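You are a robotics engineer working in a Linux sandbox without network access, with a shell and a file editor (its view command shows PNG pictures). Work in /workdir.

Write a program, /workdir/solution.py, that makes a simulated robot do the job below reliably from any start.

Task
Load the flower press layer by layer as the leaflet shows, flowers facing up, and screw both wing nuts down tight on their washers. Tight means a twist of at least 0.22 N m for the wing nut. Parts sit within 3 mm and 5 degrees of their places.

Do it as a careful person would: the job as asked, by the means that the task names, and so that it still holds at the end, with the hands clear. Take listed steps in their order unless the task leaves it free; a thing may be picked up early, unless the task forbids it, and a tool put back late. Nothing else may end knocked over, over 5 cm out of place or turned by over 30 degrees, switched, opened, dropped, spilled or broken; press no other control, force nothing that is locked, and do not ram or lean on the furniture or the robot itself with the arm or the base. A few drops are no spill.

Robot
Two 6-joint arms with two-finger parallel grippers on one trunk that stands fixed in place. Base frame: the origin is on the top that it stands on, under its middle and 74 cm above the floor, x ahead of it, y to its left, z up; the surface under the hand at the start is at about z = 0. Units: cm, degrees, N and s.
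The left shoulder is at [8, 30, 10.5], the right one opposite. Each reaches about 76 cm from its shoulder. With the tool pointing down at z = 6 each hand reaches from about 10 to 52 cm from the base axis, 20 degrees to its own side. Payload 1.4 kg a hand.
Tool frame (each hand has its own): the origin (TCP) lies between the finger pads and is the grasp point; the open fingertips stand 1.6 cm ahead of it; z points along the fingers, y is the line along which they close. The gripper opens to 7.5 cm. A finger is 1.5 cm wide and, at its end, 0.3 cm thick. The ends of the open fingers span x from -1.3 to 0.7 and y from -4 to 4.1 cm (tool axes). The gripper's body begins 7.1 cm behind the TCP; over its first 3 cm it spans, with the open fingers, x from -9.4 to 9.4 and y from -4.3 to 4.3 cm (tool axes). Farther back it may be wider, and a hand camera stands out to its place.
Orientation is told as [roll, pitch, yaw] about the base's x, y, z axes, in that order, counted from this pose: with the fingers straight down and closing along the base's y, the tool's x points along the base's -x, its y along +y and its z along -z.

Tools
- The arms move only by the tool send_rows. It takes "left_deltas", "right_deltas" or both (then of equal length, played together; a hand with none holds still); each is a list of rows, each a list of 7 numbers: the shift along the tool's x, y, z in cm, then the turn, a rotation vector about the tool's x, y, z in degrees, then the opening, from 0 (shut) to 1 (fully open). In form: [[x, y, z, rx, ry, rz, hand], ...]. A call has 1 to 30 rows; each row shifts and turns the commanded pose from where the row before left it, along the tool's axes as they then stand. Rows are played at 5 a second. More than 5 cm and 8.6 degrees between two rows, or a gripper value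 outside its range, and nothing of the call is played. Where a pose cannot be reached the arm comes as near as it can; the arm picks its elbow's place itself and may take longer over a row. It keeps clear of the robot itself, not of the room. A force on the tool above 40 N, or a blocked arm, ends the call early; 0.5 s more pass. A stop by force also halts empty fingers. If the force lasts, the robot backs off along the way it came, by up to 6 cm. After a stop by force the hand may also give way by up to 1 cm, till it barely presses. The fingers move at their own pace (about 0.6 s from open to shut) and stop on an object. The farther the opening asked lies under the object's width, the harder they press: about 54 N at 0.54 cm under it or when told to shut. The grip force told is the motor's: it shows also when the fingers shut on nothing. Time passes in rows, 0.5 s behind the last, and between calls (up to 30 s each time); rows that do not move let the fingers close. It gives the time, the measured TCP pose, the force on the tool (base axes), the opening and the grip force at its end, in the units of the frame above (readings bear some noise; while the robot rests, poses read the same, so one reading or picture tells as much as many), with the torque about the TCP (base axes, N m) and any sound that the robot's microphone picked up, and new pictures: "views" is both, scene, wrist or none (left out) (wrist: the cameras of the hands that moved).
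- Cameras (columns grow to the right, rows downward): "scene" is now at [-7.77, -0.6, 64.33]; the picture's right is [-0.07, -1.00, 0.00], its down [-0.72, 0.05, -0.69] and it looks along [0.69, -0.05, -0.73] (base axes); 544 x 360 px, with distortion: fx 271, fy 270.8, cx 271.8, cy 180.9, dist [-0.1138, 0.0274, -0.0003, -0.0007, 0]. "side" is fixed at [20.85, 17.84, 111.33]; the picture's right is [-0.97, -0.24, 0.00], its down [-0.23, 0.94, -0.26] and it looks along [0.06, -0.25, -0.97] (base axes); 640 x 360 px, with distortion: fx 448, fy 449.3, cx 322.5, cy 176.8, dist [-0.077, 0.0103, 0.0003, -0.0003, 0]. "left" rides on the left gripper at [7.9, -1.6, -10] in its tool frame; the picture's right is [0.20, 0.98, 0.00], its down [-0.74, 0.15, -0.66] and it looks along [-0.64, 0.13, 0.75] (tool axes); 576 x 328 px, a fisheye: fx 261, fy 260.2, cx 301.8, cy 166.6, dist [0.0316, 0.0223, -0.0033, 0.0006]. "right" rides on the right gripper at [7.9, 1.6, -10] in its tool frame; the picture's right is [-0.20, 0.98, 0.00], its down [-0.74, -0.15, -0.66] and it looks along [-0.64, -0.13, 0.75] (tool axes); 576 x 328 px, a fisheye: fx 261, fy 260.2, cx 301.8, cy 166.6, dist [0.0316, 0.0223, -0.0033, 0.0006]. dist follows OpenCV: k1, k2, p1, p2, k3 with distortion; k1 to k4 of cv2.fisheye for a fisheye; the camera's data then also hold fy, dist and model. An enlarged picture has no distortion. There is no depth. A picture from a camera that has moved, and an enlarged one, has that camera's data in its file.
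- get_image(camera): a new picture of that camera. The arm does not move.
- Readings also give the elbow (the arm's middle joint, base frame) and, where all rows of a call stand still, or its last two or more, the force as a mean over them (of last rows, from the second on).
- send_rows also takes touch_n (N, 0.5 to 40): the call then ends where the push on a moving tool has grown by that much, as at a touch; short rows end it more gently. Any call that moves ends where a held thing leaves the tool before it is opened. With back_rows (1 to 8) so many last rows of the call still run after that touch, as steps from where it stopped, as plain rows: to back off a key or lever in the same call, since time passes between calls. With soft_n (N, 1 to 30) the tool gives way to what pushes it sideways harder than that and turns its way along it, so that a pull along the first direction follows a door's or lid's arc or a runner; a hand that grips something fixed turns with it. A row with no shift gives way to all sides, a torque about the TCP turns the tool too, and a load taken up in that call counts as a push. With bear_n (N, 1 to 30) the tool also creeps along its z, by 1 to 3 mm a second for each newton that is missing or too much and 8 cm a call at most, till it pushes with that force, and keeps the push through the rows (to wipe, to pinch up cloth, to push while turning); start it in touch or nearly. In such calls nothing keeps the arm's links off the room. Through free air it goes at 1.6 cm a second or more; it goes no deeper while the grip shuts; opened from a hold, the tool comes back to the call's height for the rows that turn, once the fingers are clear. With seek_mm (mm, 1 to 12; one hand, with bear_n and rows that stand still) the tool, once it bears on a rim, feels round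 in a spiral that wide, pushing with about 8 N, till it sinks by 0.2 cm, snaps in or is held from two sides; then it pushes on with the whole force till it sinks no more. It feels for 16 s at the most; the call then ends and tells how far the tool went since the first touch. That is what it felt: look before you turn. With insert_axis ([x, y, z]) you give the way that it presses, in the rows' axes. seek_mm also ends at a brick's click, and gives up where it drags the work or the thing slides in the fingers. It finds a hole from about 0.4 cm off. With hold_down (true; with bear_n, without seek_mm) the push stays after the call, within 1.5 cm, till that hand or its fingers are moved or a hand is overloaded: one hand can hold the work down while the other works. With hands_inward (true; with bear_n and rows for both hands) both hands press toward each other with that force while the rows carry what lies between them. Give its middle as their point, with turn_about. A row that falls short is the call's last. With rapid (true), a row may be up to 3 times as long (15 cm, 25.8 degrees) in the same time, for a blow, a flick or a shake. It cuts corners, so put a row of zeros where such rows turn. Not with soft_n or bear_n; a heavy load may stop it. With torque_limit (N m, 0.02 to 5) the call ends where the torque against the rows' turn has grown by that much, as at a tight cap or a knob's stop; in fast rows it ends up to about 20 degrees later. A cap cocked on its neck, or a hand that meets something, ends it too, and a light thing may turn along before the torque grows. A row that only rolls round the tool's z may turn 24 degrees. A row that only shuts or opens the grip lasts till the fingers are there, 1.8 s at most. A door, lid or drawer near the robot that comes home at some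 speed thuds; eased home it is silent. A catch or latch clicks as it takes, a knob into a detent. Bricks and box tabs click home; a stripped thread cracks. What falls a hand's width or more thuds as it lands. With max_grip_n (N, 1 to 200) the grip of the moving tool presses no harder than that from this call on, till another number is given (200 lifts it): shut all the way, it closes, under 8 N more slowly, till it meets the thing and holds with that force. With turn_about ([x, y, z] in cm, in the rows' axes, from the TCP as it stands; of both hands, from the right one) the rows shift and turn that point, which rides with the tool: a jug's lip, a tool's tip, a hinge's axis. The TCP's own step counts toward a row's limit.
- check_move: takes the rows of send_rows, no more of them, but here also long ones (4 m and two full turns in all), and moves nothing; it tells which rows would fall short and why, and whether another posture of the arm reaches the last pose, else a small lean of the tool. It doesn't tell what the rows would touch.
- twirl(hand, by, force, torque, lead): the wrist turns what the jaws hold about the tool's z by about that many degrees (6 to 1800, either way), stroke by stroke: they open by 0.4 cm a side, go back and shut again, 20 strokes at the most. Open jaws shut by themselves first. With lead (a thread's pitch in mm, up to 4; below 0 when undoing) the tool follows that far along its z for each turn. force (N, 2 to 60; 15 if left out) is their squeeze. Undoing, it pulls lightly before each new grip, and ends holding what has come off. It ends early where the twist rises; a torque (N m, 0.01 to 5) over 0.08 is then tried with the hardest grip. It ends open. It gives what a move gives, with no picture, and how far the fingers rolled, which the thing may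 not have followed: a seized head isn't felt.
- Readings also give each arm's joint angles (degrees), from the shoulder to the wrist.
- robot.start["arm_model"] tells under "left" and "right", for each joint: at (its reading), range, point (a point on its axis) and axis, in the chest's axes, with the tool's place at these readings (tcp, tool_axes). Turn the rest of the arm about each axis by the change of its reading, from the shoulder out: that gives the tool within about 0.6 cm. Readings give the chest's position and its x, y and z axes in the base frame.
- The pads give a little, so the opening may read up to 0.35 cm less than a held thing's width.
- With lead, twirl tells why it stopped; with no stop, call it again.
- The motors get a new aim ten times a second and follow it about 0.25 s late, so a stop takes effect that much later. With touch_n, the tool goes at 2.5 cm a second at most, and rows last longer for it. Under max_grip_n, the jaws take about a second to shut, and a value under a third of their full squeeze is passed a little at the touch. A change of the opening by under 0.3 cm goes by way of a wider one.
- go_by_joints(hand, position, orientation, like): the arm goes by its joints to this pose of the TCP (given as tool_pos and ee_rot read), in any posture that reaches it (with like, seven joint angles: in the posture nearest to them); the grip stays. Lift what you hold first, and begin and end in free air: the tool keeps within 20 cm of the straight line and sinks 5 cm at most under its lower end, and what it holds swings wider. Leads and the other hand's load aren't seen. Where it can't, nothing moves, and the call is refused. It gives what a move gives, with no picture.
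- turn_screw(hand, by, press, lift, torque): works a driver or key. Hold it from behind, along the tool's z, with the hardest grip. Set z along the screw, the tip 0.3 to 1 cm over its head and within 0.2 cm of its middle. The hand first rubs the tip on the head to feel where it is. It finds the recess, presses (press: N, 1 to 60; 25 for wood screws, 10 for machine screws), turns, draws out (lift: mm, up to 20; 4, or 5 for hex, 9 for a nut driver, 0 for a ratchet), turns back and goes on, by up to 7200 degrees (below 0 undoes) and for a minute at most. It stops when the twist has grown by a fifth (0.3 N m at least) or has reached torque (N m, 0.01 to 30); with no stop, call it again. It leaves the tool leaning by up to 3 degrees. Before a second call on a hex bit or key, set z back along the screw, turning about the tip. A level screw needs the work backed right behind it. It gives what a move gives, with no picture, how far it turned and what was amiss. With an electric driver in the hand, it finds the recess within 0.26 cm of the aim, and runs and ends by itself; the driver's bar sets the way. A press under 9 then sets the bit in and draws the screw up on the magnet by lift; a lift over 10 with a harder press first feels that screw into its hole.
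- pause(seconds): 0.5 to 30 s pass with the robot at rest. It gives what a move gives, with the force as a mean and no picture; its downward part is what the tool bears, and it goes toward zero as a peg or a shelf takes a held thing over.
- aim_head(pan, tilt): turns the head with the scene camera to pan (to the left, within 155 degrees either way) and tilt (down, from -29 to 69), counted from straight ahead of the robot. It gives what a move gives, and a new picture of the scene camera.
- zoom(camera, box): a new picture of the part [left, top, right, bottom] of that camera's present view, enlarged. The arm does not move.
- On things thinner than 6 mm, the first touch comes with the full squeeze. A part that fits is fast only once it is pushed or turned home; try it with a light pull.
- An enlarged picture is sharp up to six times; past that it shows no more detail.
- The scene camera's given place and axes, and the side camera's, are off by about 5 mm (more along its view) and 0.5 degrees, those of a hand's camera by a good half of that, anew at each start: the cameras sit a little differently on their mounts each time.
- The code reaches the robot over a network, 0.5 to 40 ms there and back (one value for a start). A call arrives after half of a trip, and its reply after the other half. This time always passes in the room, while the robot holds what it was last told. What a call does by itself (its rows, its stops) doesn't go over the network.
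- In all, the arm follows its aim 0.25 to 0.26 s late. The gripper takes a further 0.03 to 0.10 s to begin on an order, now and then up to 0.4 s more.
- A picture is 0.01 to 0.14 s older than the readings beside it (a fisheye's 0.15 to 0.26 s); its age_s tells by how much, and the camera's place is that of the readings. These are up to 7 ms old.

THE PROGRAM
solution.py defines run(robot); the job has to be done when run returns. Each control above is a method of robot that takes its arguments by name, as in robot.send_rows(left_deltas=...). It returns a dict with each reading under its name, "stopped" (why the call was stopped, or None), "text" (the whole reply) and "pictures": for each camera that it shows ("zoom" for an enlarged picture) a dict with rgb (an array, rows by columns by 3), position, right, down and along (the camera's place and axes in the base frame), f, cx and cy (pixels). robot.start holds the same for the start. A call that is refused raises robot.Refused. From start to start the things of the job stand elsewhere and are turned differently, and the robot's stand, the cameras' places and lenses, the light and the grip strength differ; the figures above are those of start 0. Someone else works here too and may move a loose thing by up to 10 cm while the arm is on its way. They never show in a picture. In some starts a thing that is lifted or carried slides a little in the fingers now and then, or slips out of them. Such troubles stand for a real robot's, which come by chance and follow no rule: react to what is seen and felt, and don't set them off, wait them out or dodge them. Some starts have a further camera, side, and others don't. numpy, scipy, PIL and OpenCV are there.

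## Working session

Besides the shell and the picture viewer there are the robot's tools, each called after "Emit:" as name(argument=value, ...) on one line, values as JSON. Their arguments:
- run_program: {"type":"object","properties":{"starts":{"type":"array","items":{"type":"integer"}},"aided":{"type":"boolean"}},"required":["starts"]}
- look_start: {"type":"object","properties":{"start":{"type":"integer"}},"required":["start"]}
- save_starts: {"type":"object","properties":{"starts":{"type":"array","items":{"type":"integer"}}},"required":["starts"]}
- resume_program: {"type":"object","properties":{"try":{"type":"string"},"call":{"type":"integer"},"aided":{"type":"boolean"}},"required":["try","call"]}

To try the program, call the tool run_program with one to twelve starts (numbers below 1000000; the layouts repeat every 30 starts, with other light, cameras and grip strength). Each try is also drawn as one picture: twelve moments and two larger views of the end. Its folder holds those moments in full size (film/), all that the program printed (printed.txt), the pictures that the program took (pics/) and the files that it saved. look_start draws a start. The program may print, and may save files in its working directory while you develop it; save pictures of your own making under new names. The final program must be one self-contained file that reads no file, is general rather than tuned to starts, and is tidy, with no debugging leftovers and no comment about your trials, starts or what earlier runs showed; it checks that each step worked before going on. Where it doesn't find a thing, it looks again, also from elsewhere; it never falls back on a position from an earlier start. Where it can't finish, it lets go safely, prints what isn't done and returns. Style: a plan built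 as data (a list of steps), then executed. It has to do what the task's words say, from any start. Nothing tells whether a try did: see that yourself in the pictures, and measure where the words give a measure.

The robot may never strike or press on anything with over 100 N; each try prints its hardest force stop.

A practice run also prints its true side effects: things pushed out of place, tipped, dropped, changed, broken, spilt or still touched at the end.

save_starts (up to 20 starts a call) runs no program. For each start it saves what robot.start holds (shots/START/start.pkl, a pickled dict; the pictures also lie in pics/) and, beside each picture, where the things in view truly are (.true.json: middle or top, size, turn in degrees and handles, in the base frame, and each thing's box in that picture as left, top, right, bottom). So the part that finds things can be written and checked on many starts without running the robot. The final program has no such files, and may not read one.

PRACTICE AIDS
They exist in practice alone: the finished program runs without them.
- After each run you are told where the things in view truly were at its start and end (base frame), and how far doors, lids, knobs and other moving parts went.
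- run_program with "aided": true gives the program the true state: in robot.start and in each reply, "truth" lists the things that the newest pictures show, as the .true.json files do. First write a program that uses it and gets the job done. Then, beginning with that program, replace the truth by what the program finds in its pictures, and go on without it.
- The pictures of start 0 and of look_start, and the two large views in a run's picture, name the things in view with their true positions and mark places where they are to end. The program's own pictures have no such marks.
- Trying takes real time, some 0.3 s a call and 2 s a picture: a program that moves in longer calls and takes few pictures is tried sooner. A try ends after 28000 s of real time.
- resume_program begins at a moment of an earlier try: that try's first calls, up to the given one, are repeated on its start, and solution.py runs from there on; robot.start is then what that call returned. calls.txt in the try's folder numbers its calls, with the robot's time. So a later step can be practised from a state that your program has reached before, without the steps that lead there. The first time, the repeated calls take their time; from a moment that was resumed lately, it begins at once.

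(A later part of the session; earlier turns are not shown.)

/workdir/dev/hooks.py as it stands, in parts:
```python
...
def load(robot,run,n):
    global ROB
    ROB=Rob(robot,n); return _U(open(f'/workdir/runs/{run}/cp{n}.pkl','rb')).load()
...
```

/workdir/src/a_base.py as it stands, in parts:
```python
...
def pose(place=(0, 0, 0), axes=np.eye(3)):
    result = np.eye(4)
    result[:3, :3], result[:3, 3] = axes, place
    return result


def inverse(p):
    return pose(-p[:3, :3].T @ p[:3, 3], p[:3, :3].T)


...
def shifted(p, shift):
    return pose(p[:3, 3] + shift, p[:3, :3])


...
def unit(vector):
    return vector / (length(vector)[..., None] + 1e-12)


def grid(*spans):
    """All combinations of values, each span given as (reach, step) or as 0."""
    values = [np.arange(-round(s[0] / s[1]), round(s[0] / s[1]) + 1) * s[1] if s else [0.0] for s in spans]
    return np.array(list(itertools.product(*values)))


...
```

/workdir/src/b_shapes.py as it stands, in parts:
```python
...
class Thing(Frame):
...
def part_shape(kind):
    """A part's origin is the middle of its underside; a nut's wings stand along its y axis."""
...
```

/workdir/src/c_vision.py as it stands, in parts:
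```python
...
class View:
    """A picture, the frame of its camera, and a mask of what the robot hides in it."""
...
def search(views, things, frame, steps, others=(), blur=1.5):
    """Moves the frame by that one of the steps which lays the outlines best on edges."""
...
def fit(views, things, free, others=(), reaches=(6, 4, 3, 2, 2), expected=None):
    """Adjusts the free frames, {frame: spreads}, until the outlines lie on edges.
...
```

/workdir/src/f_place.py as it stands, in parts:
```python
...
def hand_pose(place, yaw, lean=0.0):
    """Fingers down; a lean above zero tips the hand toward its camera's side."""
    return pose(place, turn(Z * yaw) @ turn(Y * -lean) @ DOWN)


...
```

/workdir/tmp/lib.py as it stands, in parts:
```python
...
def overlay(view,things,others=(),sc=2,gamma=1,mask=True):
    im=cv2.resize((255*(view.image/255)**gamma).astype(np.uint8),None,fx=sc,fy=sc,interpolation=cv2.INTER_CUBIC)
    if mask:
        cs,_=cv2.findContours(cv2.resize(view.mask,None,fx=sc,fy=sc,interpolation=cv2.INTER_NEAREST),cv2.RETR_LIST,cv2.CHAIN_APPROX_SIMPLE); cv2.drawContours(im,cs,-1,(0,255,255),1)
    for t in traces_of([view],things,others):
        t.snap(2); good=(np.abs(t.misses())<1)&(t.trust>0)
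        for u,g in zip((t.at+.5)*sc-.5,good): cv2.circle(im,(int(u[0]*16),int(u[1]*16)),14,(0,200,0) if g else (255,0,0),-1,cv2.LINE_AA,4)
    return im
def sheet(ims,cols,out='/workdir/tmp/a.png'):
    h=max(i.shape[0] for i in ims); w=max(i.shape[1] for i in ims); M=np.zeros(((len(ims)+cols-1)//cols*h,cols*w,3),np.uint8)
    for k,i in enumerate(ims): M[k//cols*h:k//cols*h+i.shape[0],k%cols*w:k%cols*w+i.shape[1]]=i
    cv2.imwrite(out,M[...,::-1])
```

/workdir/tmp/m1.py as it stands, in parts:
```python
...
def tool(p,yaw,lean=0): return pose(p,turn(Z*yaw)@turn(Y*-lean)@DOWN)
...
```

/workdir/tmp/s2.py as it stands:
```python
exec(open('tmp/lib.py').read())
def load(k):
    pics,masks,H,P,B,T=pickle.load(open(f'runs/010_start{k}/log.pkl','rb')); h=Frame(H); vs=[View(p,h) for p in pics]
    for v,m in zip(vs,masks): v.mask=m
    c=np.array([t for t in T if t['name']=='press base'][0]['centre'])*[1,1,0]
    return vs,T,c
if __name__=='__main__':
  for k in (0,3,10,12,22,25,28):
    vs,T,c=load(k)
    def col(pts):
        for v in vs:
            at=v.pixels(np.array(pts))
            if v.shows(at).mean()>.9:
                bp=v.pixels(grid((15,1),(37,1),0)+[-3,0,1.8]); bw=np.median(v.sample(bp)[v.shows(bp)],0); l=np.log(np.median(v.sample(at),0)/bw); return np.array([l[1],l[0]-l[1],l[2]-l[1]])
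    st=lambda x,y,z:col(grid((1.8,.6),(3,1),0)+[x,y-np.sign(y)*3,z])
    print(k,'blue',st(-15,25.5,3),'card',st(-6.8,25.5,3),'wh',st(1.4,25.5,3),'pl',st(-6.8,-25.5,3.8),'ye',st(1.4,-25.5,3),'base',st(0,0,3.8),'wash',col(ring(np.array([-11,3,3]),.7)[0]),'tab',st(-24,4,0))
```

```bash
cd /workdir && cat src/g_job.py dev/hooks.py dev/e7.py; cat tmp/lib.py tmp/mont.py
```

```text
# ---------------------------------------------------------------- the job

Step = collections.namedtuple("Step", "action kind seat")
Grasp = collections.namedtuple("Grasp", "arm tool gap")
WIDTH = {"washer": 2 * WASHER_RADIUS, "nut": WING_SPAN}
SQUEEZE = {"washer": 15, "nut": 30}


def make_plan():
    """The leaflet's steps; a seat is the middle of the part's underside on the press."""
    plan, z = [], BASE_TOP
    for kind in ("card", "yellow sheet", "blotter", "card", "blue sheet", "blotter", "plate"):
        plan.append(Step("lay", kind, (0, 0, z)))
        z += THICKNESS[kind]
    plan += [Step("lay", "washer", (0, y, z)) for y in (BOLT_Y, -BOLT_Y)]
    z += THICKNESS["washer"]
    plan += [Step(action, "nut", (0, y, z)) for action in ("screw_on", "tighten") for y in (BOLT_Y, -BOLT_Y)]
    return plan


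def width_of(part):
    return WIDTH.get(part.kind, 2 * HALF_WIDTH)


def holes_of(part):
    return carry(part.world, [[0, 0, 0]] if part.kind in WIDTH else [[0, -BOLT_Y, 0], [0, BOLT_Y, 0]])


class Job(Workplace):
    """Carries out the steps of a plan."""

    def __init__(self, robot, plan):
        super().__init__(robot)
        self.wanted = [step.kind for step in plan if step.action != "tighten"]

    # ---- getting about

    def route(self, arm, target):
        here = arm.tool.local
        step = step_to(target, here)
        if length(step[:2]) < 2.5 and length(step[3:]) < 12:
            return [target]
        return [at_height(here, max(TRAVEL_Z, here[2, 3])), at_height(target, max(TRAVEL_Z, target[2, 3])), target]

    def travel(self, arm, target):
        if not arm.in_step:
            if arm.tool.place[2] < TRAVEL_Z - 1:
                arm.move(at_height(arm.tool.local, TRAVEL_Z))
            arm.regain_step()
        for other in self.arms:
            if other is not arm and length(other.tool.place - self.parking(other)[:3, 3]) > 3 and target[1, 3] * arm.sign < 34:
                self.park(other)
        arm.move(*self.route(arm, target), pace=2.5)
        self.check_hold(arm)
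        if not arm.in_step:
            raise Trouble(f"the {arm.side} arm did not get through")

    def parking(self, arm):
        """A pose out at the arm's own side, clear of the head's view of the board."""
        x, y, _ = carry(self.base.local, [35, 30 * arm.sign, 0])
        return hand_pose([min(x, -2), arm.sign * max(arm.sign * y, 36), TRAVEL_Z], 0)

    def park(self, arm):
        if length(arm.tool.place - self.parking(arm)[:3, 3]) > 1.5:
            self.travel(arm, self.parking(arm))

    def check_hold(self, arm):
        part = self.held_by(arm)
        if part and abs(arm.gap - width_of(part)) > 0.7:
            self.loose.remove(part)
            raise Trouble(f"the {part.kind} is no longer in the hand")

    def go(self, arm, target, within=0.1):
        self.travel(arm, target)
        arm.settle(target, within)
        self.check_hold(arm)

    # ---- getting ready

    def prepare(self):
        self.spot_board()
        for arm in self.arms:
            arm.find_mount()
        for aside in (0, 12, -12):
            for arm in self.arms:
                self.park(arm)
            self.aim_head([-6, aside, BOARD_TOP])
            self.spot_board()
            views = self.overview()
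            if self.locate_head(views) > 0.6:
                self.find_parts([self.balanced(view) for view in views], self.wanted)
                return
        raise Trouble("the press was not found")

    def calibrate(self, arm):
        """Lets a hand that has not worked yet see where it truly is."""
        for x, y, lean in ((-4, 18, 20), (-7, 14, 10), (-2, 24, 25), (-8, 20, 0)):
            if len(arm.calibration.angles) == 0:
                self.travel(arm, hand_pose([x, y * arm.sign, TRAVEL_Z], -90 * arm.sign, lean))
                self.locate_hand(arm)
        if len(arm.calibration.angles) == 0:
            raise Trouble(f"the {arm.side} hand's camera does not recognise the board")

    def survey(self, kind):
        """Looks for the loose parts anew with the head and, while none of this kind shows, with the hands."""
        for arm in self.arms:
            self.park(arm)
        self.loose = []
        self.find_parts(self.overview(), self.wanted)
        for (x, y), arm in itertools.product(((-14, 8), (-14, 26), (2, 26), (2, 8), (-22, 14)), self.arms):
            target = hand_pose([x, y * arm.sign, TRAVEL_Z + 2], -70 * arm.sign, -10)
            if not any(part.kind == kind for part in self.loose) and arm.room_at(target) > -10:
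                self.calibrate(arm)
                self.travel(arm, target)
                self.find_parts([self.locate_hand(arm)], self.wanted)

    def choose(self, step):
        if not any(part.kind == step.kind for part in self.loose):
            self.survey(step.kind)
        parts = [part for part in self.loose if part.kind == step.kind]
        if not parts:
            raise Trouble(f"no {step.kind} was found")
        return min(parts, key=lambda part: length(part.place - step.seat) - 5 * part.place[2])

    # ---- picking up

    def seat_of(self, step, part_axes):
        """The seat's pose, turned about the bolt no more than need be."""
        yaw = heading(part_axes[:, 0])
        return self.press.world @ pose(step.seat, turn(Z * (yaw if step.kind in WIDTH else 180 * round(yaw / 180))))

    def holds(self, part):
        """Ways to hold a flat part: the tool's pose on it, and how much worse than the best it is."""
        level = part.world
        if part.kind == "washer":
            level = pose(level[:3, 3], turn(np.degrees(np.cross(Z, level[:3, 2]))))
            ways = [(yaw, 0, 0, abs(abs(yaw) - 90) / 30) for yaw in range(-165, 180, 15)]
        else:
            ways = [(yaw, lean, np.sign(-yaw) * offset, abs(lean - 20) / 10 + abs(offset - 2.5) / 2)
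                    for yaw in (-90, 90) for lean in (20, 10, 0) for offset in (2.5, 1, -1, 4)]
        deepest = {"washer": 0.35, "plate": 0.0}.get(part.kind, 0.55)
        for (yaw, lean, offset, cost), depth in itertools.product(ways, (deepest, 0.2, -0.08)):
            tip = Fingers.TIP * np.cos(np.radians(lean)) + 0.7 * np.sin(np.radians(lean))
            yield level @ hand_pose([0, offset, tip - depth], yaw, lean), cost + 6 * abs(deepest - depth)

    def plan_grasp(self, part, step, arms):
        """The best hold that an arm can reach both here and at the press, and that leaves the fingers room."""
        options = []
        for (tool, cost), arm in itertools.product(self.holds(part), arms):
            in_hand = inverse(tool) @ part.world
            there = self.placing(arm, step, in_hand, BOLT_TOP + 1)
            cost += 0.05 * length(tool[:2, 3] - carry(self.base.local, [8, 30 * arm.sign, 0])[:2])
            cost += length(step_to(there, tool)[3:]) / 30
            options.append((cost, len(options), arm, tool, there))
        for cost, _, arm, tool, there in sorted(options):
            if min(arm.room_at(tool), arm.room_at(there)) > 2:
                for spare in (1.8, 0.8):
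                    if self.hand_clearance(tool, width_of(part) + spare, part) > 0.05:
                        return Grasp(arm, tool, width_of(part) + spare)
        raise Trouble(f"the {part.kind} cannot be taken where it lies")

    def placing(self, arm, step, in_hand, z, yaw=None):
        """The tool's pose that holds a part over its seat with the underside at a height."""
        if step.kind in WIDTH:
            axes = turn(Z * ((-arm.sign * 75 if yaw is None else yaw) - heading(in_hand[1, :3]) + 90))
        else:
            axes = turn(Z * (0 if in_hand[0, 1] * arm.sign > 0 else 180))
        return at_height(self.seat_of(step, axes), z) @ inverse(in_hand)

    def pick(self, part, plan):
        """Looks at a part from close by and takes it. plan(arms) gives the grasp for it as it then lies."""
        grasp = plan(self.arms)
        arm = grasp.arm
        self.calibrate(arm)
        arm.opening = min(1.0, grasp.gap / 7.5)
        for height in (3.5, 0.9):
            self.go(arm, shifted(grasp.tool, Z * height), 0.3 if height > 2 else 0.12)
            if not self.look_at(arm, part):
                self.loose.remove(part)
                raise Trouble(f"the {part.kind} is not where it was")
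            grasp = plan([arm])
        arm.opening = min(1.0, grasp.gap / 7.5)
        arm.move(grasp.tool, pace=0.5, free=False)
        arm.settle(grasp.tool, 0.1, 2)
        arm.grip(0, SQUEEZE.get(part.kind, 25))
        part.attach(arm.tool)
        part.local = shifted(part.local, -Y * carry(part.local, part.shape.middle)[1])
        self.check_hold(arm)
        return arm

    # ---- putting on the bolts

    def off_bolts(self, part):
        """How far the part's worse hole is from a bolt's axis, and how far above the bolt's top."""
        holes = carry(inverse(self.press.world), holes_of(part))
        return np.hypot(holes[:, 0], np.abs(holes[:, 1]) - BOLT_Y).max(), holes[:, 2].max() - BOLT_TOP

    def look_in_hand(self, arm, part):
        self.check_hold(arm)
        if not self.look_at(arm, part, True):
            raise Trouble(f"the {part.kind} cannot be made out in the hand")

    def line_up(self, arm, part, step, heights):
        for height in heights:
            self.go(arm, self.placing(arm, step, part.local, BOLT_TOP + height), 0.07 if height < 1 else 0.3)
            self.look_in_hand(arm, part)
            if height < 1 and self.off_bolts(part)[0] < (0.06 if part.kind in WIDTH else 0.1):
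                return

    def thread(self, arm, part, step, depth):
        """Brings a part's holes down over the tops of the bolts."""
        for _ in range(5):
            self.line_up(arm, part, step, (1.2, 0.3, 0.3, 0.3))
            arm.move(self.placing(arm, step, part.local, BOLT_TOP - depth), pace=0.2, free=False)
            self.look_in_hand(arm, part)
            aside, above = self.off_bolts(part)
            if aside < 0.25 and above < -0.35 * depth:
                return
            arm.move(shifted(arm.tool.local, Z * 1.5), pace=0.5)
        raise Trouble(f"the {part.kind} does not go over the bolt")

    def let_go(self, arm, part):
        part.attach(None)
        arm.grip(width_of(part) + 1.4)

    def lay(self, step):
        part = self.choose(step)
        arm = self.pick(part, lambda arms: self.plan_grasp(part, step, arms))
        tips = carry(inverse(part.local), Fingers(width_of(part)).hulls()[0])[:, 2].min()
        lowest = step.seat[2] + max(0, -tips) + 0.15
        self.thread(arm, part, step, min(1.0, BOLT_TOP - lowest))
        tips = carry(inverse(part.local), Fingers(width_of(part)).hulls()[0])[:, 2].min()
        arm.move(self.placing(arm, step, part.local, step.seat[2] + max(0, -tips) + 0.15), pace=0.4, free=False)
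        self.let_go(arm, part)
        arm.move(at_height(arm.tool.local, BOLT_TOP + 3.5), pace=1)
        part.local = self.seat_of(step, part.world[:3, :3])
        self.confirm_seated(arm, part, step)

    def confirm_seated(self, arm, part, step):
        seen = self.look_at(arm, part, True)
        off = carry(inverse(self.press.world), part.place) - step.seat
        if not seen or length(off[:2]) > 0.25 or abs(off[2]) > 0.2 or slope(part.world) > 3:
            raise Trouble(f"the {part.kind} does not lie in its place")
        self.loose.remove(part)
        self.wanted.remove(part.kind)
        self.fitted.append(part)
        part.local = at_height(pose(part.place, turn(Z * heading(part.world[:3, 0]))), step.seat[2])
        part.attach(self.press)

# ======== development only
import pickle,time,os,sys,traceback
np.set_printoptions(precision=2,suppress=True,linewidth=220)
class Rob:
    def __init__(s,r,n=0): s.r,s.n,s.start,s.Refused,s.truth=r,n,r.start,r.Refused,None
    def __getattr__(s,name):
        f=getattr(s.r,name)
        def call(**k):
            s.n+=1; o=f(**k)
            if o.get('truth'): s.truth=o['truth']
            if o.get('stopped'): say('STOPPED',name,o['stopped'])
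            for l in o['text'].split('\n'):
                if name!='check_move' and ('out of reach' in l or 'sound' in l or 'heard' in l): say('TEXT',l[:200])
            return o
        return call
ROB=None; NEW=[]; T0=time.time()
def say(*a): print(f'[{ROB.n}]',*[round(float(x),2) if isinstance(x,(float,np.floating)) else x for x in a],flush=True)
_vi=View.__init__
def _init(s,*a): _vi(s,*a); NEW.append(s)
View.__init__=_init
def _overlay(v,things):
    im=v.image.astype(np.uint8).copy(); cs,_=cv2.findContours(v.mask,cv2.RETR_LIST,cv2.CHAIN_APPROX_SIMPLE); cv2.drawContours(im,cs,-1,(0,255,255),1)
    for t in traces_of([v],things,things):
        t.snap(2); good=(np.abs(t.misses())<1.2)&(t.trust>0)
        for u,g in zip(t.at,good): cv2.circle(im,(int(u[0]*16),int(u[1]*16)),9,(0,200,0) if g else (255,0,0),-1,cv2.LINE_AA,4)
    return im
def dump(w,tag):
    ims=[_overlay(v,w.things) for v in NEW[-4:]]; NEW.clear()
    if ims:
        h=max(i.shape[0] for i in ims); cv2.imwrite(f'o{ROB.n:04d}_{tag}.jpg',np.hstack([np.pad(i,((0,h-i.shape[0]),(0,0),(0,0))) for i in ims])[...,::-1])
NM={'press card':'card','yellow flower sheet':'yellow sheet','blue flower sheet':'blue sheet','white blotter':'blotter','press plate':'plate','press washer':'washer','wing nut':'nut'}
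def terr(w,p):
    if not ROB.truth or getattr(w,'c',None) is None: return ''
    e=[p.middle+w.c-t['centre'] for t in ROB.truth if NM.get(t['name'])==p.kind]
    return min(e,key=length) if e else ''
def wrap(cls,name,after):
    f=getattr(cls,name)
    def g(s,*a,**k):
        pre=a[0].tool.local if a and isinstance(a[0],Arm) else None
        r=f(s,*a,**k); after(s,r,pre,*a); return r
    setattr(cls,name,g)
Q=[]
for _n in ('overall','pin_down','match_nut'):
    def _mk(f,n):
        def g(*a,**k): r=f(*a,**k); Q.append(n[0]+str(np.round(r,2))); return r
        return g
    globals()[_n]=_mk(globals()[_n],_n)
def qs(): s=' '.join(Q); Q.clear(); return s
def _look(s,r,pre,arm,part,*a):
    say('look',arm.side[0],part.kind,r,qs(),'tool',step_to(arm.tool.local,pre),'part',part.place,'tilt',slope(part.world),'bolt',np.array(s.off_bolts(part)) if a else '','err',terr(s,part),'press',step_to(s.press.local,pose())[[0,1,5]] if a else ''); dump(s,part.kind[:4])
wrap(Workplace,'look_at',_look)
wrap(Workplace,'find_parts',lambda s,r,pre,*a:(say('found',qs(),*[f'{p.kind[:4]}{p.place}{slope(p.world):.0f}' for p in s.loose]),dump(s,'find')))
wrap(Job,'calibrate',lambda s,r,pre,arm:Q and (say('calib',qs(),arm.calibration.errors[-1]),dump(s,'cal')))
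wrap(Arm,'grip',lambda s,r,pre,*a:say('grip',a,s.gap,s.reply[s.side+'_gripper_force']))
class _P(pickle.Pickler):
    def persistent_id(s,o):
        if isinstance(o,Rob): return 'rob'
        if isinstance(o,type) and globals().get(o.__name__) is o and o.__module__==Frame.__module__: return o.__name__
class _U(pickle.Unpickler):
    def persistent_load(s,i): return ROB if i=='rob' else globals()[i]
def save(job,i):
    for a in job.arms: a.first_view.maps={}; a.reply={k:v for k,v in a.reply.items() if k!='pictures'}
    job.head_whole.maps={}
    _P(open(f'cp{ROB.n}.pkl','wb')).dump((job,i)); say('CHECKPOINT',i,'t',time.time()-T0)
def load(robot,run,n):
    global ROB
    ROB=Rob(robot,n); return _U(open(f'/workdir/runs/{run}/cp{n}.pkl','rb')).load()
def begin(robot):
    global ROB
    ROB=Rob(robot); job=Job(ROB,make_plan()); T=robot.start.get('truth')
    job.c=np.array([t for t in T if t['name']=='press base'][0]['centre'])*[1,1,0] if T else None
    return job
def run(robot):
    job=begin(robot); job.prepare()
    for i,step in enumerate(make_plan()[:9]):
        save(job,i); getattr(job,step.action)(step)
    save(job,9)
import pickle,json,glob,time,sys
for f in sorted(glob.glob('/workdir/src/*.py')): exec(compile(open(f).read(),f,'exec'))
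np.set_printoptions(precision=2,suppress=True,linewidth=200)
def rpy(r,p,y): return turn(Z*y)@turn(Y*p)@turn(X*r)@DOWN
def overlay(view,things,others=(),sc=2,gamma=1,mask=True):
    im=cv2.resize((255*(view.image/255)**gamma).astype(np.uint8),None,fx=sc,fy=sc,interpolation=cv2.INTER_CUBIC)
    if mask:
        cs,_=cv2.findContours(cv2.resize(view.mask,None,fx=sc,fy=sc,interpolation=cv2.INTER_NEAREST),cv2.RETR_LIST,cv2.CHAIN_APPROX_SIMPLE); cv2.drawContours(im,cs,-1,(0,255,255),1)
    for t in traces_of([view],things,others):
        t.snap(2); good=(np.abs(t.misses())<1)&(t.trust>0)
        for u,g in zip((t.at+.5)*sc-.5,good): cv2.circle(im,(int(u[0]*16),int(u[1]*16)),14,(0,200,0) if g else (255,0,0),-1,cv2.LINE_AA,4)
    return im
def sheet(ims,cols,out='/workdir/tmp/a.png'):
    h=max(i.shape[0] for i in ims); w=max(i.shape[1] for i in ims); M=np.zeros(((len(ims)+cols-1)//cols*h,cols*w,3),np.uint8)
    for k,i in enumerate(ims): M[k//cols*h:k//cols*h+i.shape[0],k%cols*w:k%cols*w+i.shape[1]]=i
    cv2.imwrite(out,M[...,::-1])
import sys, cv2, numpy as np
# usage: mont.py out cols scale files...
out,cols,sc=sys.argv[1],int(sys.argv[2]),float(sys.argv[3])
ims=[cv2.imread(f) for f in sys.argv[4:]]
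ims=[cv2.resize(i,None,fx=sc,fy=sc,interpolation=cv2.INTER_CUBIC if sc>1 else cv2.INTER_AREA) for i in ims]
h=max(i.shape[0] for i in ims); w=max(i.shape[1] for i in ims)
rows=(len(ims)+cols-1)//cols
M=np.zeros((rows*h,cols*w,3),np.uint8)
for k,(i,f) in enumerate(zip(ims,sys.argv[4:])):
    M[k//cols*h:k//cols*h+i.shape[0],k%cols*w:k%cols*w+i.shape[1]]=i
    cv2.putText(M,f.split('/')[-1][:-4],(k%cols*w+3,k//cols*h+13),0,.45,(0,0,255),1)
cv2.imwrite(out,M)
```

```bash
cd /workdir && ls runs/011_start5 | tr '\n' ' ' | cut -c1-1800; echo; grep -n washer runs/011_start5/printed.txt | cut -c1-260 | head -20; sed -n 300,325p runs/011_start5/calls.txt | cut -c1-160
```

```text
calls.txt cp10.pkl cp121.pkl cp150.pkl cp179.pkl cp218.pkl cp249.pkl cp307.pkl cp55.pkl film film.png o0010_find.jpg o0012_cal.jpg o0014_card.jpg o0019_card.jpg o0026_card.jpg o0033_card.jpg o0040_card.jpg o0047_card.jpg o0050_card.jpg o0055_card.jpg o0058_cal.jpg o0060_yell.jpg o0065_yell.jpg o0072_yell.jpg o0079_yell.jpg o0082_yell.jpg o0089_yell.jpg o0092_yell.jpg o0096_yell.jpg o0100_yell.jpg o0107_yell.jpg o0113_yell.jpg o0116_yell.jpg o0121_yell.jpg o0124_blot.jpg o0127_blot.jpg o0135_blot.jpg o0142_blot.jpg o0145_blot.jpg o0150_blot.jpg o0153_card.jpg o0157_card.jpg o0162_card.jpg o0168_card.jpg o0171_card.jpg o0174_card.jpg o0179_card.jpg o0182_blue.jpg o0184_blue.jpg o0189_blue.jpg o0196_blue.jpg o0203_blue.jpg o0210_blue.jpg o0213_blue.jpg o0218_blue.jpg o0220_blot.jpg o0223_blot.jpg o0231_blot.jpg o0238_blot.jpg o0241_blot.jpg o0244_blot.jpg o0249_blot.jpg o0252_plat.jpg o0254_plat.jpg o0260_plat.jpg o0267_plat.jpg o0272_plat.jpg o0275_plat.jpg o0279_plat.jpg o0286_plat.jpg o0293_plat.jpg o0299_plat.jpg o0302_plat.jpg o0307_plat.jpg o0312_wash.jpg o0316_wash.jpg o0322_wash.jpg o0329_wash.jpg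 o0337_wash.jpg o0345_wash.jpg o0349_wash.jpg o0355_wash.jpg o0363_wash.jpg o0371_wash.jpg o0379_wash.jpg o0383_wash.jpg o0388_wash.jpg o0396_wash.jpg o0404_wash.jpg o0412_wash.jpg o0416_wash.jpg o0422_wash.jpg o0430_wash.jpg o0437_wash.jpg o0441_wash.jpg o0447_wash.jpg o0455_wash.jpg o0463_wash.jpg o0471_wash.jpg o0475_wash.jpg pics printed.txt solution.py 

87:[312] look l washer True o[   0.68 1153.27] p0.83 tool [ 0.07  0.5   0.08 -0.02 -0.48 -0.08] part [-11.05   3.03   2.85] tilt 0.05 bolt  err [-0.05  0.03  0.08] press 
88:[316] look l washer True o[   0.75 1156.58] p0.77 tool [ 0.03  0.    0.13  0.21 -0.    0.13] part [-11.04   2.98   2.82] tilt 0.08 bolt  err [-0.04 -0.02  0.05] press 
90:[322] look l washer True o[   0.5  1079.68] o[   0.78 1166.22] p0.73 tool [ 0.23 -0.33  0.28  0.27 -0.22  0.16] part [-0.15  6.98 10.09] tilt 1.17 bolt [0.31 1.59] err [-0.05  0.18  0.41] press [-0.15 -0.02 -0.24]
91:[329] look l washer True o[   0.79 1135.73] p0.78 tool [-0.01  0.   -0.25 -0.07  0.11 -0.01] part [-0.19  7.43  9.05] tilt 8.83 bolt [0.16 0.55] err [-0.    0.31  0.57] press [-0.15 -0.02 -0.21]
92:[337] look l washer True o[   0.77 1218.29] p0.69 tool [-0.02 -0.06  0.15  0.16 -0.27  0.05] part [-0.12  7.52  9.  ] tilt 0.85 bolt [0.28 0.5 ] err [-0.12  0.41  0.52] press [-0.12 -0.06 -0.23]
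93:[345] look l washer True o[   0.8  1232.05] p0.72 tool [ 0.05  0.03 -0.01 -0.06  0.01 -0.01] part [-0.08  7.41  8.89] tilt 0.57 bolt [0.2  0.39] err [-0.08  0.31  0.42] press [-0.12 -0.09 -0.21]
94:[349] look l washer True o[   0.82 1177.64] p0.71 tool [ 0.   -0.03  0.04  0.02 -0.03 -0.11] part [-0.08  7.42  8.9 ] tilt 0.62 bolt [0.22 0.4 ] err [-0.08  0.32  0.43] press [-0.11 -0.1  -0.17]
95:[355] look l washer True o[   0.84 1151.28] p0.66 tool [-0.03 -0.   -0.22 -0.02 -0.06  0.13] part [0.03 7.06 9.61] tilt 0.65 bolt [0.19 1.11] err [-0.07  0.26  0.43] press [-0.14 -0.11 -0.28]
96:[363] look l washer True o[   0.81 1115.32] p0.75 tool [ 0.03  0.03  0.05  0.11  0.14 -0.01] part [-0.03  7.34  8.98] tilt 1.05 bolt [0.16 0.48] err [-0.03  0.34  0.41] press [-0.12 -0.1  -0.15]
97:[371] look l washer True o[   0.82 1205.78] p0.67 tool [-0.03 -0.04  0.01 -0.02 -0.01  0.04] part [-0.19  6.98  9.01] tilt 0.2 bolt [0.23 0.51] err [-0.09  0.38  0.43] press [-0.13 -0.1  -0.24]
98:[379] look l washer True o[   0.83 1227.48] p0.74 tool [-0.02 -0.07  0.09 -0.21 -0.09 -0.04] part [-0.14  7.04  8.99] tilt 2.54 bolt [0.19 0.49] err [-0.04  0.33  0.51] press [-0.12 -0.08 -0.29]
99:[383] look l washer True o[   0.81 1261.41] p0.76 tool [ 0.13 -0.05 -0.04  0.01  0.03 -0.03] part [-0.06  7.11  8.97] tilt 0.78 bolt [0.11 0.47] err [-0.06  0.31  0.4 ] press [-0.1  -0.07 -0.31]
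100:[388] look l washer True o[   0.8  1237.05] p0.75 tool [-0.06  0.08  0.11  0.03 -0.03  0.15] part [0.08 7.35 9.68] tilt 0.54 bolt [0.17 1.18] err [-0.12  0.45  0.7 ] press [-0.09 -0.07 -0.38]
101:[396] look l washer True o[   0.81 1288.44] p0.75 tool [ 0.03 -0.1  -0.1   0.04 -0.21 -0.17] part [0.03 7.25 8.97] tilt 1.23 bolt [0.11 0.47] err [-0.07  0.35  0.49] press [-0.1  -0.1  -0.32]
102:[404] look l washer True o[   0.83 1285.02] p0.71 tool [0.05 0.09 0.   0.05 0.08 0.27] part [0.04 7.27 8.97] tilt 0.18 bolt [0.13 0.47] err [-0.06  0.37  0.4 ] press [-0.1  -0.11 -0.3 ]
103:[412] look l washer True o[   0.82 1280.71] p0.74 tool [-0.02 -0.06  0.01 -0.05 -0.05 -0.3 ] part [0.03 7.25 8.97] tilt 1.14 bolt [0.12 0.47] err [-0.07  0.44  0.5 ] press [-0.11 -0.13 -0.31]
104:[416] look l washer True o[   0.82 1273.57] p0.77 tool [ 0.04  0.03 -0.02  0.13  0.07  0.16] part [0.06 7.21 8.93] tilt 0.6 bolt [0.13 0.43] err [-0.05  0.31  0.36] press [-0.11 -0.13 -0.33]
105:[422] look l washer True o[   0.83 1288.67] p0.76 tool [ 0.01 -0.03 -0.18  0.02  0.14 -0.04] part [-0.2   7.01  9.66] tilt 0.35 bolt [0.19 1.16] err [0.   0.31 0.28] press [-0.12 -0.14 -0.38]
106:[430] look l washer True o[   0.83 1270.  ] p0.78 tool [-0.06  0.02  0.1   0.   -0.01 -0.15] part [0.1  7.25 8.93] tilt 0.4 bolt [0.17 0.43] err [-0.    0.35  0.36] press [-0.11 -0.13 -0.41]
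107:[437] look l washer True o[   0.83 1276.81] p0.77 tool [-0.04  0.02  0.07 -0.11 -0.1   0.15] part [-0.06  7.22  8.95] tilt 0.4 bolt [0.05 0.45] err [-0.06  0.32  0.37] press [-0.12 -0.13 -0.42]
300 364.2 s send_rows
301 364.3 s get_image
302 364.6 s zoom
303 366.9 s send_rows
304 368.3 s send_rows
305 370.2 s send_rows
306 370.2 s get_image
307 370.6 s zoom
308 375.4 s send_rows
309 381.6 s send_rows
310 382.5 s send_rows
311 382.6 s get_image
312 383.0 s zoom
313 384.1 s send_rows
314 385.0 s send_rows
315 385.0 s get_image
316 385.4 s zoom
317 387.3 s send_rows
318 389.8 s send_rows
319 393.4 s send_rows
320 393.4 s get_image
321 395.5 s zoom
322 395.5 s zoom
323 397.6 s send_rows
324 398.5 s send_rows
325 399.4 s send_rows
```

View /workdir/runs/011_start5/o0345_wash.jpg

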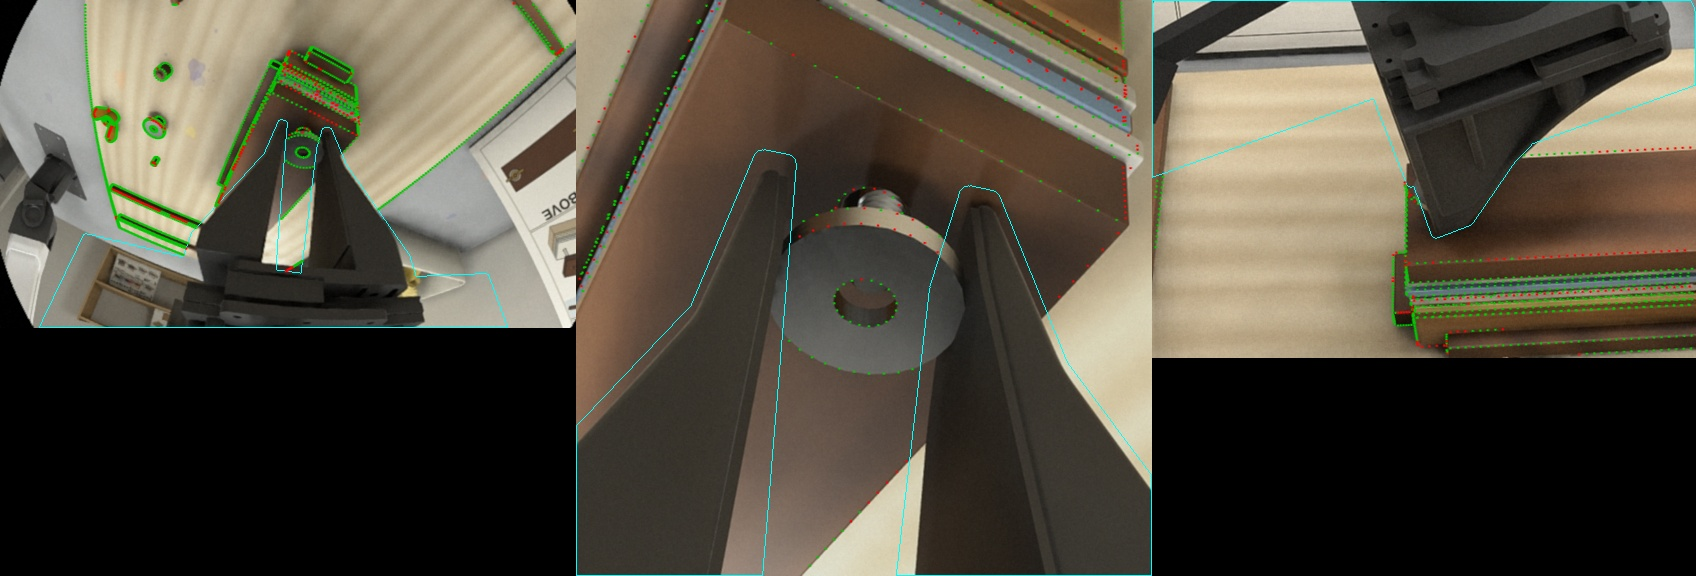

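```bash
cd /workdir && ls runs/011_start5/pics | sed -n '1,6p'; ls runs/011_start5/pics | grep -E '^3(1|2|4)' | tr '\n' ' '; cat runs/011_start5/pics/344_*.json | head -c 900; cat tmp/s3.py | head -30
```

```text
000_left.json
000_left.png
000_right.json
000_right.png
000_scene.json
000_scene.png
310_zoom.json 310_zoom.png 313_right.json 313_right.png 314_zoom.json 314_zoom.png 321_right.json 321_right.png 322_zoom.json 322_zoom.png 328_right.json 328_right.png 329_zoom.json 329_zoom.png 343_right.json 343_right.png 344_zoom.json 344_zoom.png 348_left.json 348_left.png 349_zoom.json 349_zoom.png {"position": [-8.71, -0.44, 63.04], "right": [-0.0604, -0.9982, 0.0], "down": [-0.8276, 0.0501, -0.5591], "along": [0.5581, -0.0338, -0.8291], "f": 1663.5, "cx": 270.7, "cy": 347.1, "age_s": 0.041}exec(open('tmp/s2.py').read().split("if __name")[0])
sup=[Thing('board',board_shape(),pose()),Thing('press',press_shape(),pose())]; area=([-8,0,3],(24,48))
nm={'press card':'card','yellow flower sheet':'yellow sheet','blue flower sheet':'blue sheet','white blotter':'blotter','press plate':'plate','press washer':'washer','wing nut':'nut'}
for k in (0,3,10,12,22,25,28):
    vs,T,c=load(k); t0=time.time()
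    for v in vs:
        bp=v.pixels(grid((15,1),(37,1),0)+[-3,0,1.8]); v.board_colour=np.median(v.sample(bp)[v.shows(bp)],0)
    fit(vs,sup,{vs[0].frame:[1]*6},sup,(3,2,2,2)); F=[]
    for kind,n in (('card',2),('yellow sheet',1),('blue sheet',1),('blotter',2),('plate',1),('washer',2)): F+=find_flat_parts(vs,kind,n,sup,area)
    for v in vs:
        for f in F:
            if f.kind=='yellow sheet': v.hide(f.shape.corners,f)
    F+=find_nuts(vs,2,sup,area); print(k,len(F),round(time.time()-t0,1),end=' ')
    for f in F:
        e=min([f.middle+c-t['centre'] for t in T if nm.get(t['name'])==f.kind],key=length); print(f.kind[:3],e,round(heading(f.world[:3,0]),1) if f.shape.radius>5 else '',end=' ')
    print()
```

```bash
cd /workdir && ls runs/011_start5/pics/*.png | wc -l; ls runs/011_start5/pics/*.png | xargs -n1 basename | tail -90 | tr '\n' ' '; cat runs/011_start5/pics/349_zoom.json
```

```text
195
309_right.png 310_zoom.png 313_right.png 314_zoom.png 321_right.png 322_zoom.png 328_right.png 329_zoom.png 334_right.png 335_zoom.png 337_right.png 338_zoom.png 343_right.png 344_zoom.png 348_left.png 349_zoom.png 352_left.png 353_zoom.png 358_left.png 359_zoom.png 360_zoom.png 365_left.png 366_zoom.png 367_zoom.png 373_left.png 374_zoom.png 375_zoom.png 382_left.png 383_zoom.png 384_zoom.png 386_left.png 387_zoom.png 388_zoom.png 392_left.png 393_zoom.png 394_zoom.png 400_left.png 401_zoom.png 402_zoom.png 409_left.png 410_zoom.png 411_zoom.png 417_left.png 418_zoom.png 419_zoom.png 421_left.png 422_zoom.png 423_zoom.png 426_left.png 427_zoom.png 428_zoom.png 434_left.png 435_zoom.png 436_zoom.png 443_left.png 444_zoom.png 445_zoom.png 451_left.png 452_zoom.png 453_zoom.png 455_left.png 456_zoom.png 457_zoom.png 461_left.png 462_zoom.png 463_zoom.png 469_left.png 470_zoom.png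 471_zoom.png 477_left.png 478_zoom.png 479_zoom.png 481_left.png 482_zoom.png 483_zoom.png 487_left.png 488_zoom.png 489_zoom.png 495_left.png 496_zoom.png 497_zoom.png 503_left.png 504_zoom.png 505_zoom.png 512_left.png 513_zoom.png 514_zoom.png 516_left.png 517_zoom.png 518_zoom.png {"position": [24.1, 7.88, 17.14], "right": [0.9795, 0.201, 0.0129], "down": [0.1377, -0.7145, 0.6859], "along": [0.1471, -0.6701, -0.7275], "f": 1167.6, "cx": 301.8, "cy": 523.6, "age_s": 0.205}
```

```bash
cd /workdir && cat > tmp/w1.py <<'E'
exec(open('tmp/lib.py').read())
def pic(path):
    d=json.load(open(path+'.json')); d['rgb']=cv2.imread(path+'.png')[...,::-1]; return d
class _U(pickle.Unpickler):
    def persistent_load(s,i): return None if i=='rob' else globals()[i]
job,_=_U(open('runs/011_start5/cp307.pkl','rb')).load(); arm=job.arms[0]
print('mount',arm.camera.local)
ims=[]
for n in (359,366,374,383,401,435,470):
    arm.gap=2.15; arm.tool.local=hand_pose([0,7.3,10],-75)
    p=pic(f'runs/011_start5/pics/{n}_zoom'); v=arm.view(p); v2=View(p,arm.camera)
    w=Thing('washer',part_shape('washer'),pose(),arm.tool); out=[]
    for view in (v,v2):
      res=[]
      for d in np.arange(-1,1.01,0.25):
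        w.local=inverse(hand_pose([0,0,1.55-0.35],0)); ray=unit(w.local[:3,3]-arm.camera.local[:3,3]); w.local=shifted(w.local,ray*d)
        ex=w.local
        search([view],[w],w,grid((0.5,0.04),(0.3,0.04),0,0,0,0),[w],3)
        q=fit([view],[w],{w:[1]*3+[5]*3},[w],(10,8,5,4,3,2,2))[w][0]; res.append((q,w.local))
      print(n,' '.join(f'{q:.2f}:{l[2,3]:.2f}' for q,l in res))
      w.local=max(res,key=lambda r:r[0])[1]; print('   best',w.local[:3,3],w.local[:3,2])
    if n in(359,383): ims.append(overlay(v2,[w],[w],2)[300:900,250:950])
sheet(ims,2)
E
python3 tmp/w1.py
```

```text
mount [[  0.2   -0.74  -0.64   7.87]
 [  0.98   0.15   0.14  -1.71]
 [ -0.    -0.66   0.75 -10.18]
 [  0.     0.     0.     1.  ]]
359 0.74:0.57 0.65:0.58 0.65:0.58 0.70:0.59 0.70:0.59 0.70:0.59 0.70:0.59 0.70:0.60 0.55:1.47
   best [ 0.15 -0.02  0.57] [-0.04 -0.01 -1.  ]
359 0.51:0.58 0.51:0.58 0.53:0.58 0.53:0.58 0.53:0.58 0.55:0.59 0.55:0.59 0.40:1.49 0.40:1.50
   best [ 0.14 -0.02  0.59] [-0.04 -0.01 -1.  ]
366 0.62:0.22 0.75:0.36 0.75:0.37 0.75:0.39 0.75:0.40 0.75:0.40 0.75:0.43 0.75:0.43 0.75:0.45
   best [ 0.04 -0.    0.36] [-0.11 -0.1  -0.99]
366 0.25:0.80 0.70:0.48 0.68:0.49 0.67:0.49 0.65:0.50 0.64:0.50 0.64:0.51 0.26:1.71 0.25:1.87
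   best [-0.05  0.01  0.48] [-0.1  -0.11 -0.99]
374 0.69:0.22 0.69:0.23 0.33:0.26 0.33:0.27 0.29:0.76 0.29:0.78 0.29:0.78 0.69:0.32 0.42:1.28
   best [ 0.07 -0.01  0.32] [-0.11 -0.1  -0.99]
374 0.67:0.46 0.67:0.47 0.67:0.47 0.67:0.47 0.67:0.47 0.22:1.55 0.17:1.63 0.19:1.68 0.19:1.69
   best [-0.04  0.01  0.46] [-0.1  -0.11 -0.99]
383 0.71:0.26 0.71:0.27 0.34:0.19 0.34:0.25 0.29:0.79 0.30:0.80 0.30:0.81 0.67:0.35 0.50:1.24
   best [ 0.12 -0.02  0.26] [-0.12 -0.1  -0.99]
383 0.68:0.47 0.68:0.47 0.67:0.47 0.33:1.07 0.22:1.07 0.20:1.58 0.22:1.61 0.20:1.59 0.20:1.60
   best [-0.05  0.01  0.47] [-0.1  -0.11 -0.99]
401 0.75:0.24 0.67:0.27 0.67:0.31 0.67:0.32 0.67:0.32 0.67:0.37 0.67:0.38 0.67:0.39 0.42:1.23
   best [ 0.14 -0.02  0.24] [-0.12 -0.1  -0.99]
401 0.70:0.47 0.70:0.48 0.70:0.47 0.70:0.47 0.70:0.47 0.23:1.70 0.26:1.75 0.24:1.72 0.26:1.77
   best [-0.05  0.01  0.47] [-0.1  -0.11 -0.99]
435 0.37:0.24 0.28:0.42 0.27:0.43 0.27:1.39 0.17:1.76 0.25:1.19 0.25:1.20 0.20:1.97 0.21:2.00
   best [ 0.22 -0.02  0.24] [-0.07 -0.11 -0.99]
435 0.30:0.21 0.28:0.99 0.27:0.99 0.28:1.01 0.23:1.39 0.26:1.62 0.26:1.63 0.26:1.64 0.24:2.02
   best [0.26 0.06 0.21] [-0.06  0.01 -1.  ]
470 0.35:0.25 0.22:0.46 0.25:0.60 0.25:0.62 0.23:0.64 0.28:1.43 0.28:1.46 0.19:1.90 0.20:1.75
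   best [ 0.22 -0.02  0.25] [-0.08 -0.11 -0.99]
470 0.32:0.20 0.31:0.90 0.26:0.93 0.26:0.95 0.25:1.68 0.23:1.69 0.26:1.67 0.24:1.68 0.25:1.77
   best [0.27 0.06 0.2 ] [-0.07  0.01 -1.  ]
```

View /workdir/tmp/a.png

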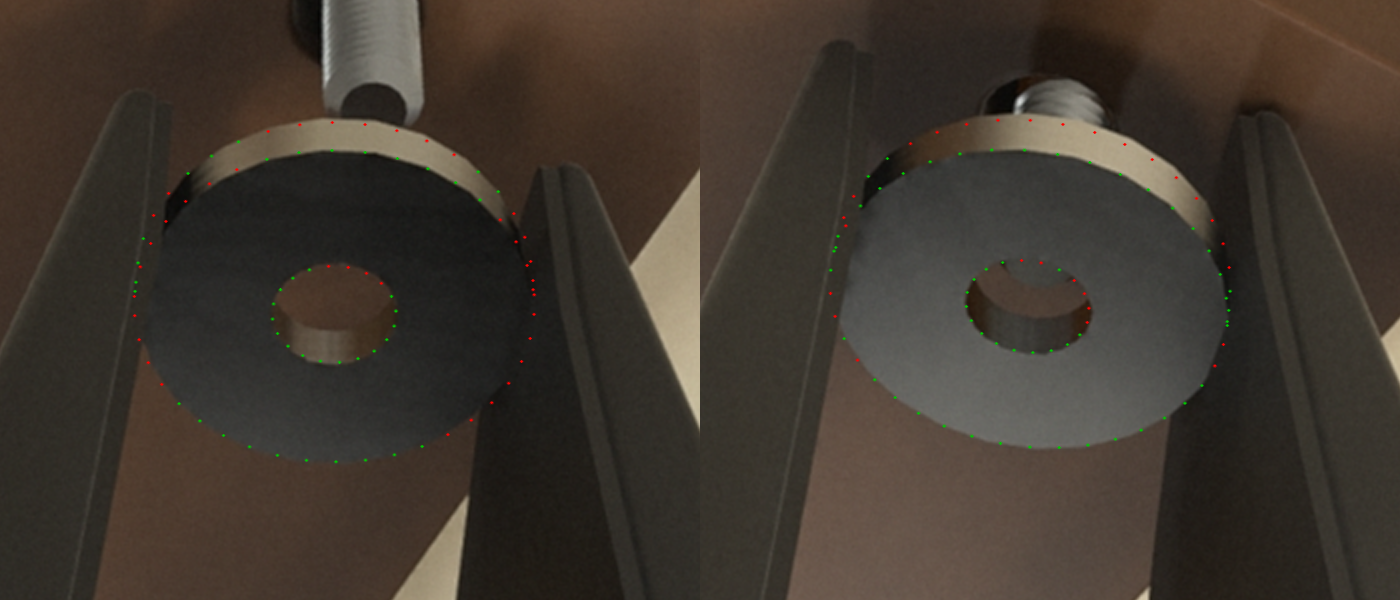

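```bash
cd /workdir && python3 - <<'E'
import json
for t in json.load(open('shots/5/pics/000_scene.true.json')):
    print(t)
E
grep -n "washer" runs/011_start5/printed.txt | tail -3 | cut -c1-300; sed -n 86,90p runs/011_start5/printed.txt | cut -c1-200
```

```text
time_s
things
112:[471] look l washer True o[   0.84 1264.79] p0.76 tool [-0.03 -0.03  0.07  0.08 -0.04 -0.05] part [-0.03  7.17  8.97] tilt 0.52 bolt [0.07 0.47] err [-0.03  0.37  0.39] press [-0.13 -0.14 -0.28]
113:[475] look l washer True o[   0.85 1261.11] p0.75 tool [ 0.02  0.03  0.01 -0.04  0.12  0.02] part [-0.02  7.17  8.95] tilt 0.91 bolt [0.08 0.45] err [-0.02  0.37  0.37] press [-0.13 -0.14 -0.29]
127:<run_path>.Trouble: the washer does not go over the bolt
[307] CHECKPOINT 7 t 389.92
[312] look l washer True o[   0.68 1153.27] p0.83 tool [ 0.07  0.5   0.08 -0.02 -0.48 -0.08] part [-11.05   3.03   2.85] tilt 0.05 bolt  err [-0.05  0.03  0.08] press 
[316] look l washer True o[   0.75 1156.58] p0.77 tool [ 0.03  0.    0.13  0.21 -0.    0.13] part [-11.04   2.98   2.82] tilt 0.08 bolt  err [-0.04 -0.02  0.05] press 
[318] grip (0, 15) 2.15 9.0
[322] look l washer True o[   0.5  1079.68] o[   0.78 1166.22] p0.73 tool [ 0.23 -0.33  0.28  0.27 -0.22  0.16] part [-0.15  6.98 10.09] tilt 1.17 bolt [0.31 1.59] err [-0.05  0.18  0.41] press [-0.15
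```

```bash
cd /workdir && python3 - <<'E'
import json
for t in json.load(open('shots/5/pics/000_scene.true.json'))['things']:
    print(str(t)[:260])
E
cat > tmp/w2.py <<'E'
exec(open('tmp/w1.py').read().split("ims=[]")[0])
ims=[]
for n in (349,353,359,383):
    p=pic(f'runs/011_start5/pics/{n}_zoom'); im=p['rgb'].astype(np.float32); im=(255*(im/255)**0.55).astype(np.uint8)
    c={349:(288,288),353:(288,288)}.get(n,(295,295)); h=130
    ims.append(cv2.resize(np.ascontiguousarray(im[c[1]-h:c[1]+h,c[0]-h:c[0]+h]),None,fx=2.7,fy=2.7,interpolation=cv2.INTER_CUBIC))
sheet(ims,2)
E
python3 tmp/w2.py
```

```text
{'name': 'press card', 'centre': [30.7, 22.5, 2.8], 'size': [17.6, 5.2, 0.4], 'yaw': -90.0, 'tilt': 0, 'foot_top_z': [2.6, 3.0], 'box': [121, 168, 198, 193]}
{'name': 'yellow flower sheet', 'centre': [38.9, -28.5, 2.8], 'size': [17.6, 5.2, 0.4], 'yaw': -90.0, 'tilt': 0, 'foot_top_z': [2.6, 3.0], 'box': [332, 128, 404, 150]}
{'name': 'white blotter', 'centre': [38.9, 22.5, 2.8], 'size': [17.6, 5.2, 0.4], 'yaw': -90.0, 'tilt': 0, 'foot_top_z': [2.6, 3.0], 'box': [126, 142, 200, 164]}
{'name': 'press card', 'centre': [22.5, -28.5, 2.8], 'size': [17.6, 5.2, 0.4], 'yaw': -90.0, 'tilt': 0, 'foot_top_z': [2.6, 3.0], 'box': [345, 183, 422, 210]}
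{'name': 'blue flower sheet', 'centre': [22.5, 22.5, 2.8], 'size': [17.6, 5.2, 0.4], 'yaw': -90.0, 'tilt': 0, 'foot_top_z': [2.6, 3.0], 'box': [114, 198, 197, 227]}
{'name': 'white blotter', 'centre': [47.1, 22.5, 2.8], 'size': [17.6, 5.2, 0.4], 'yaw': -90.0, 'tilt': 0, 'foot_top_z': [2.6, 3.0], 'box': [133, 118, 201, 138]}
{'name': 'press plate', 'centre': [30.7, -28.5, 3.2], 'size': [17.6, 5.2, 1.2], 'yaw': -90.0, 'tilt': 0, 'foot_top_z': [2.6, 3.8], 'box': [338, 152, 416, 177]}
{'name': 'press washer', 'centre': [26.5, 0.0, 2.9], 'size': [2.2, 2.2, 0.3], 'yaw': -90.0, 'tilt': 0, 'foot_top_z': [2.7, 3.0], 'box': [253, 185, 263, 194]}
{'name': 'press washer', 'centre': [26.5, -6.0, 2.9], 'size': [2.2, 2.2, 0.3], 'yaw': -90.0, 'tilt': 0, 'foot_top_z': [2.7, 3.0], 'box': [280, 183, 289, 192]}
{'name': 'wing nut', 'centre': [22.9, 6.4, 2.9], 'size': [4.0, 1.5, 2.2], 'yaw': 24.0, 'tilt': 0, 'foot_top_z': [1.8, 4.0], 'box': [224, 197, 234, 212]}
{'name': 'wing nut', 'centre': [21.0, -8.1, 2.9], 'size': [4.0, 1.5, 2.2], 'yaw': -61.0, 'tilt': 0, 'foot_top_z': [1.8, 4.0], 'box': [289, 202, 304, 214]}
{'name': 'flower press leaflet', 'centre': [63.0, 27.0, 13.3], 'size': [42.0, 19.3, 26.5], 'yaw': -90.0, 'tilt': 0, 'foot_top_z': [0.0, 26.5], 'box': [62, -9, 233, 124]}
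{'name': 'yellow painting shirt', 'centre': [62.1, -18.9, 3.8], 'corners': [[53.0, -16.4, 5.6], [64.7, -30.3, 1.0], [72.2, -18.5, 0.6], [64.7, -9.8, 2.2]], 'top_z': 11.8, 'own_corners': [[64.4, -15.9, 0.5], [63.4, -21.7, 0.5], [65.3, -28.4, 0.5], [57.8, -13.9,
{'name': 'washing basket', 'centre': [62.7, -20.0, 3.0], 'size': [23.6, 20.4, 6.0], 'yaw': -90.0, 'tilt': 0, 'foot_top_z': [0.0, 6.0], 'box': [276, 47, 365, 112]}
{'name': 'press base', 'centre': [37.5, -3.0, 5.1], 'size': [17.6, 5.2, 6.7], 'yaw': -90.0, 'tilt': 0, 'foot_top_z': [1.8, 8.5], 'box': [231, 132, 305, 163]}
{'name': 'drawing board', 'centre': [34.5, -3.0, 1.5], 'size': [76.0, 33.0, 3.0], 'yaw': -90.0, 'tilt': 0, 'foot_top_z': [0.0, 3.1], 'box': [100, 107, 426, 239]}
mount [[  0.2   -0.74  -0.64   7.87]
 [  0.98   0.15   0.14  -1.71]
 [ -0.    -0.66   0.75 -10.18]
 [  0.     0.     0.     1.  ]]
```

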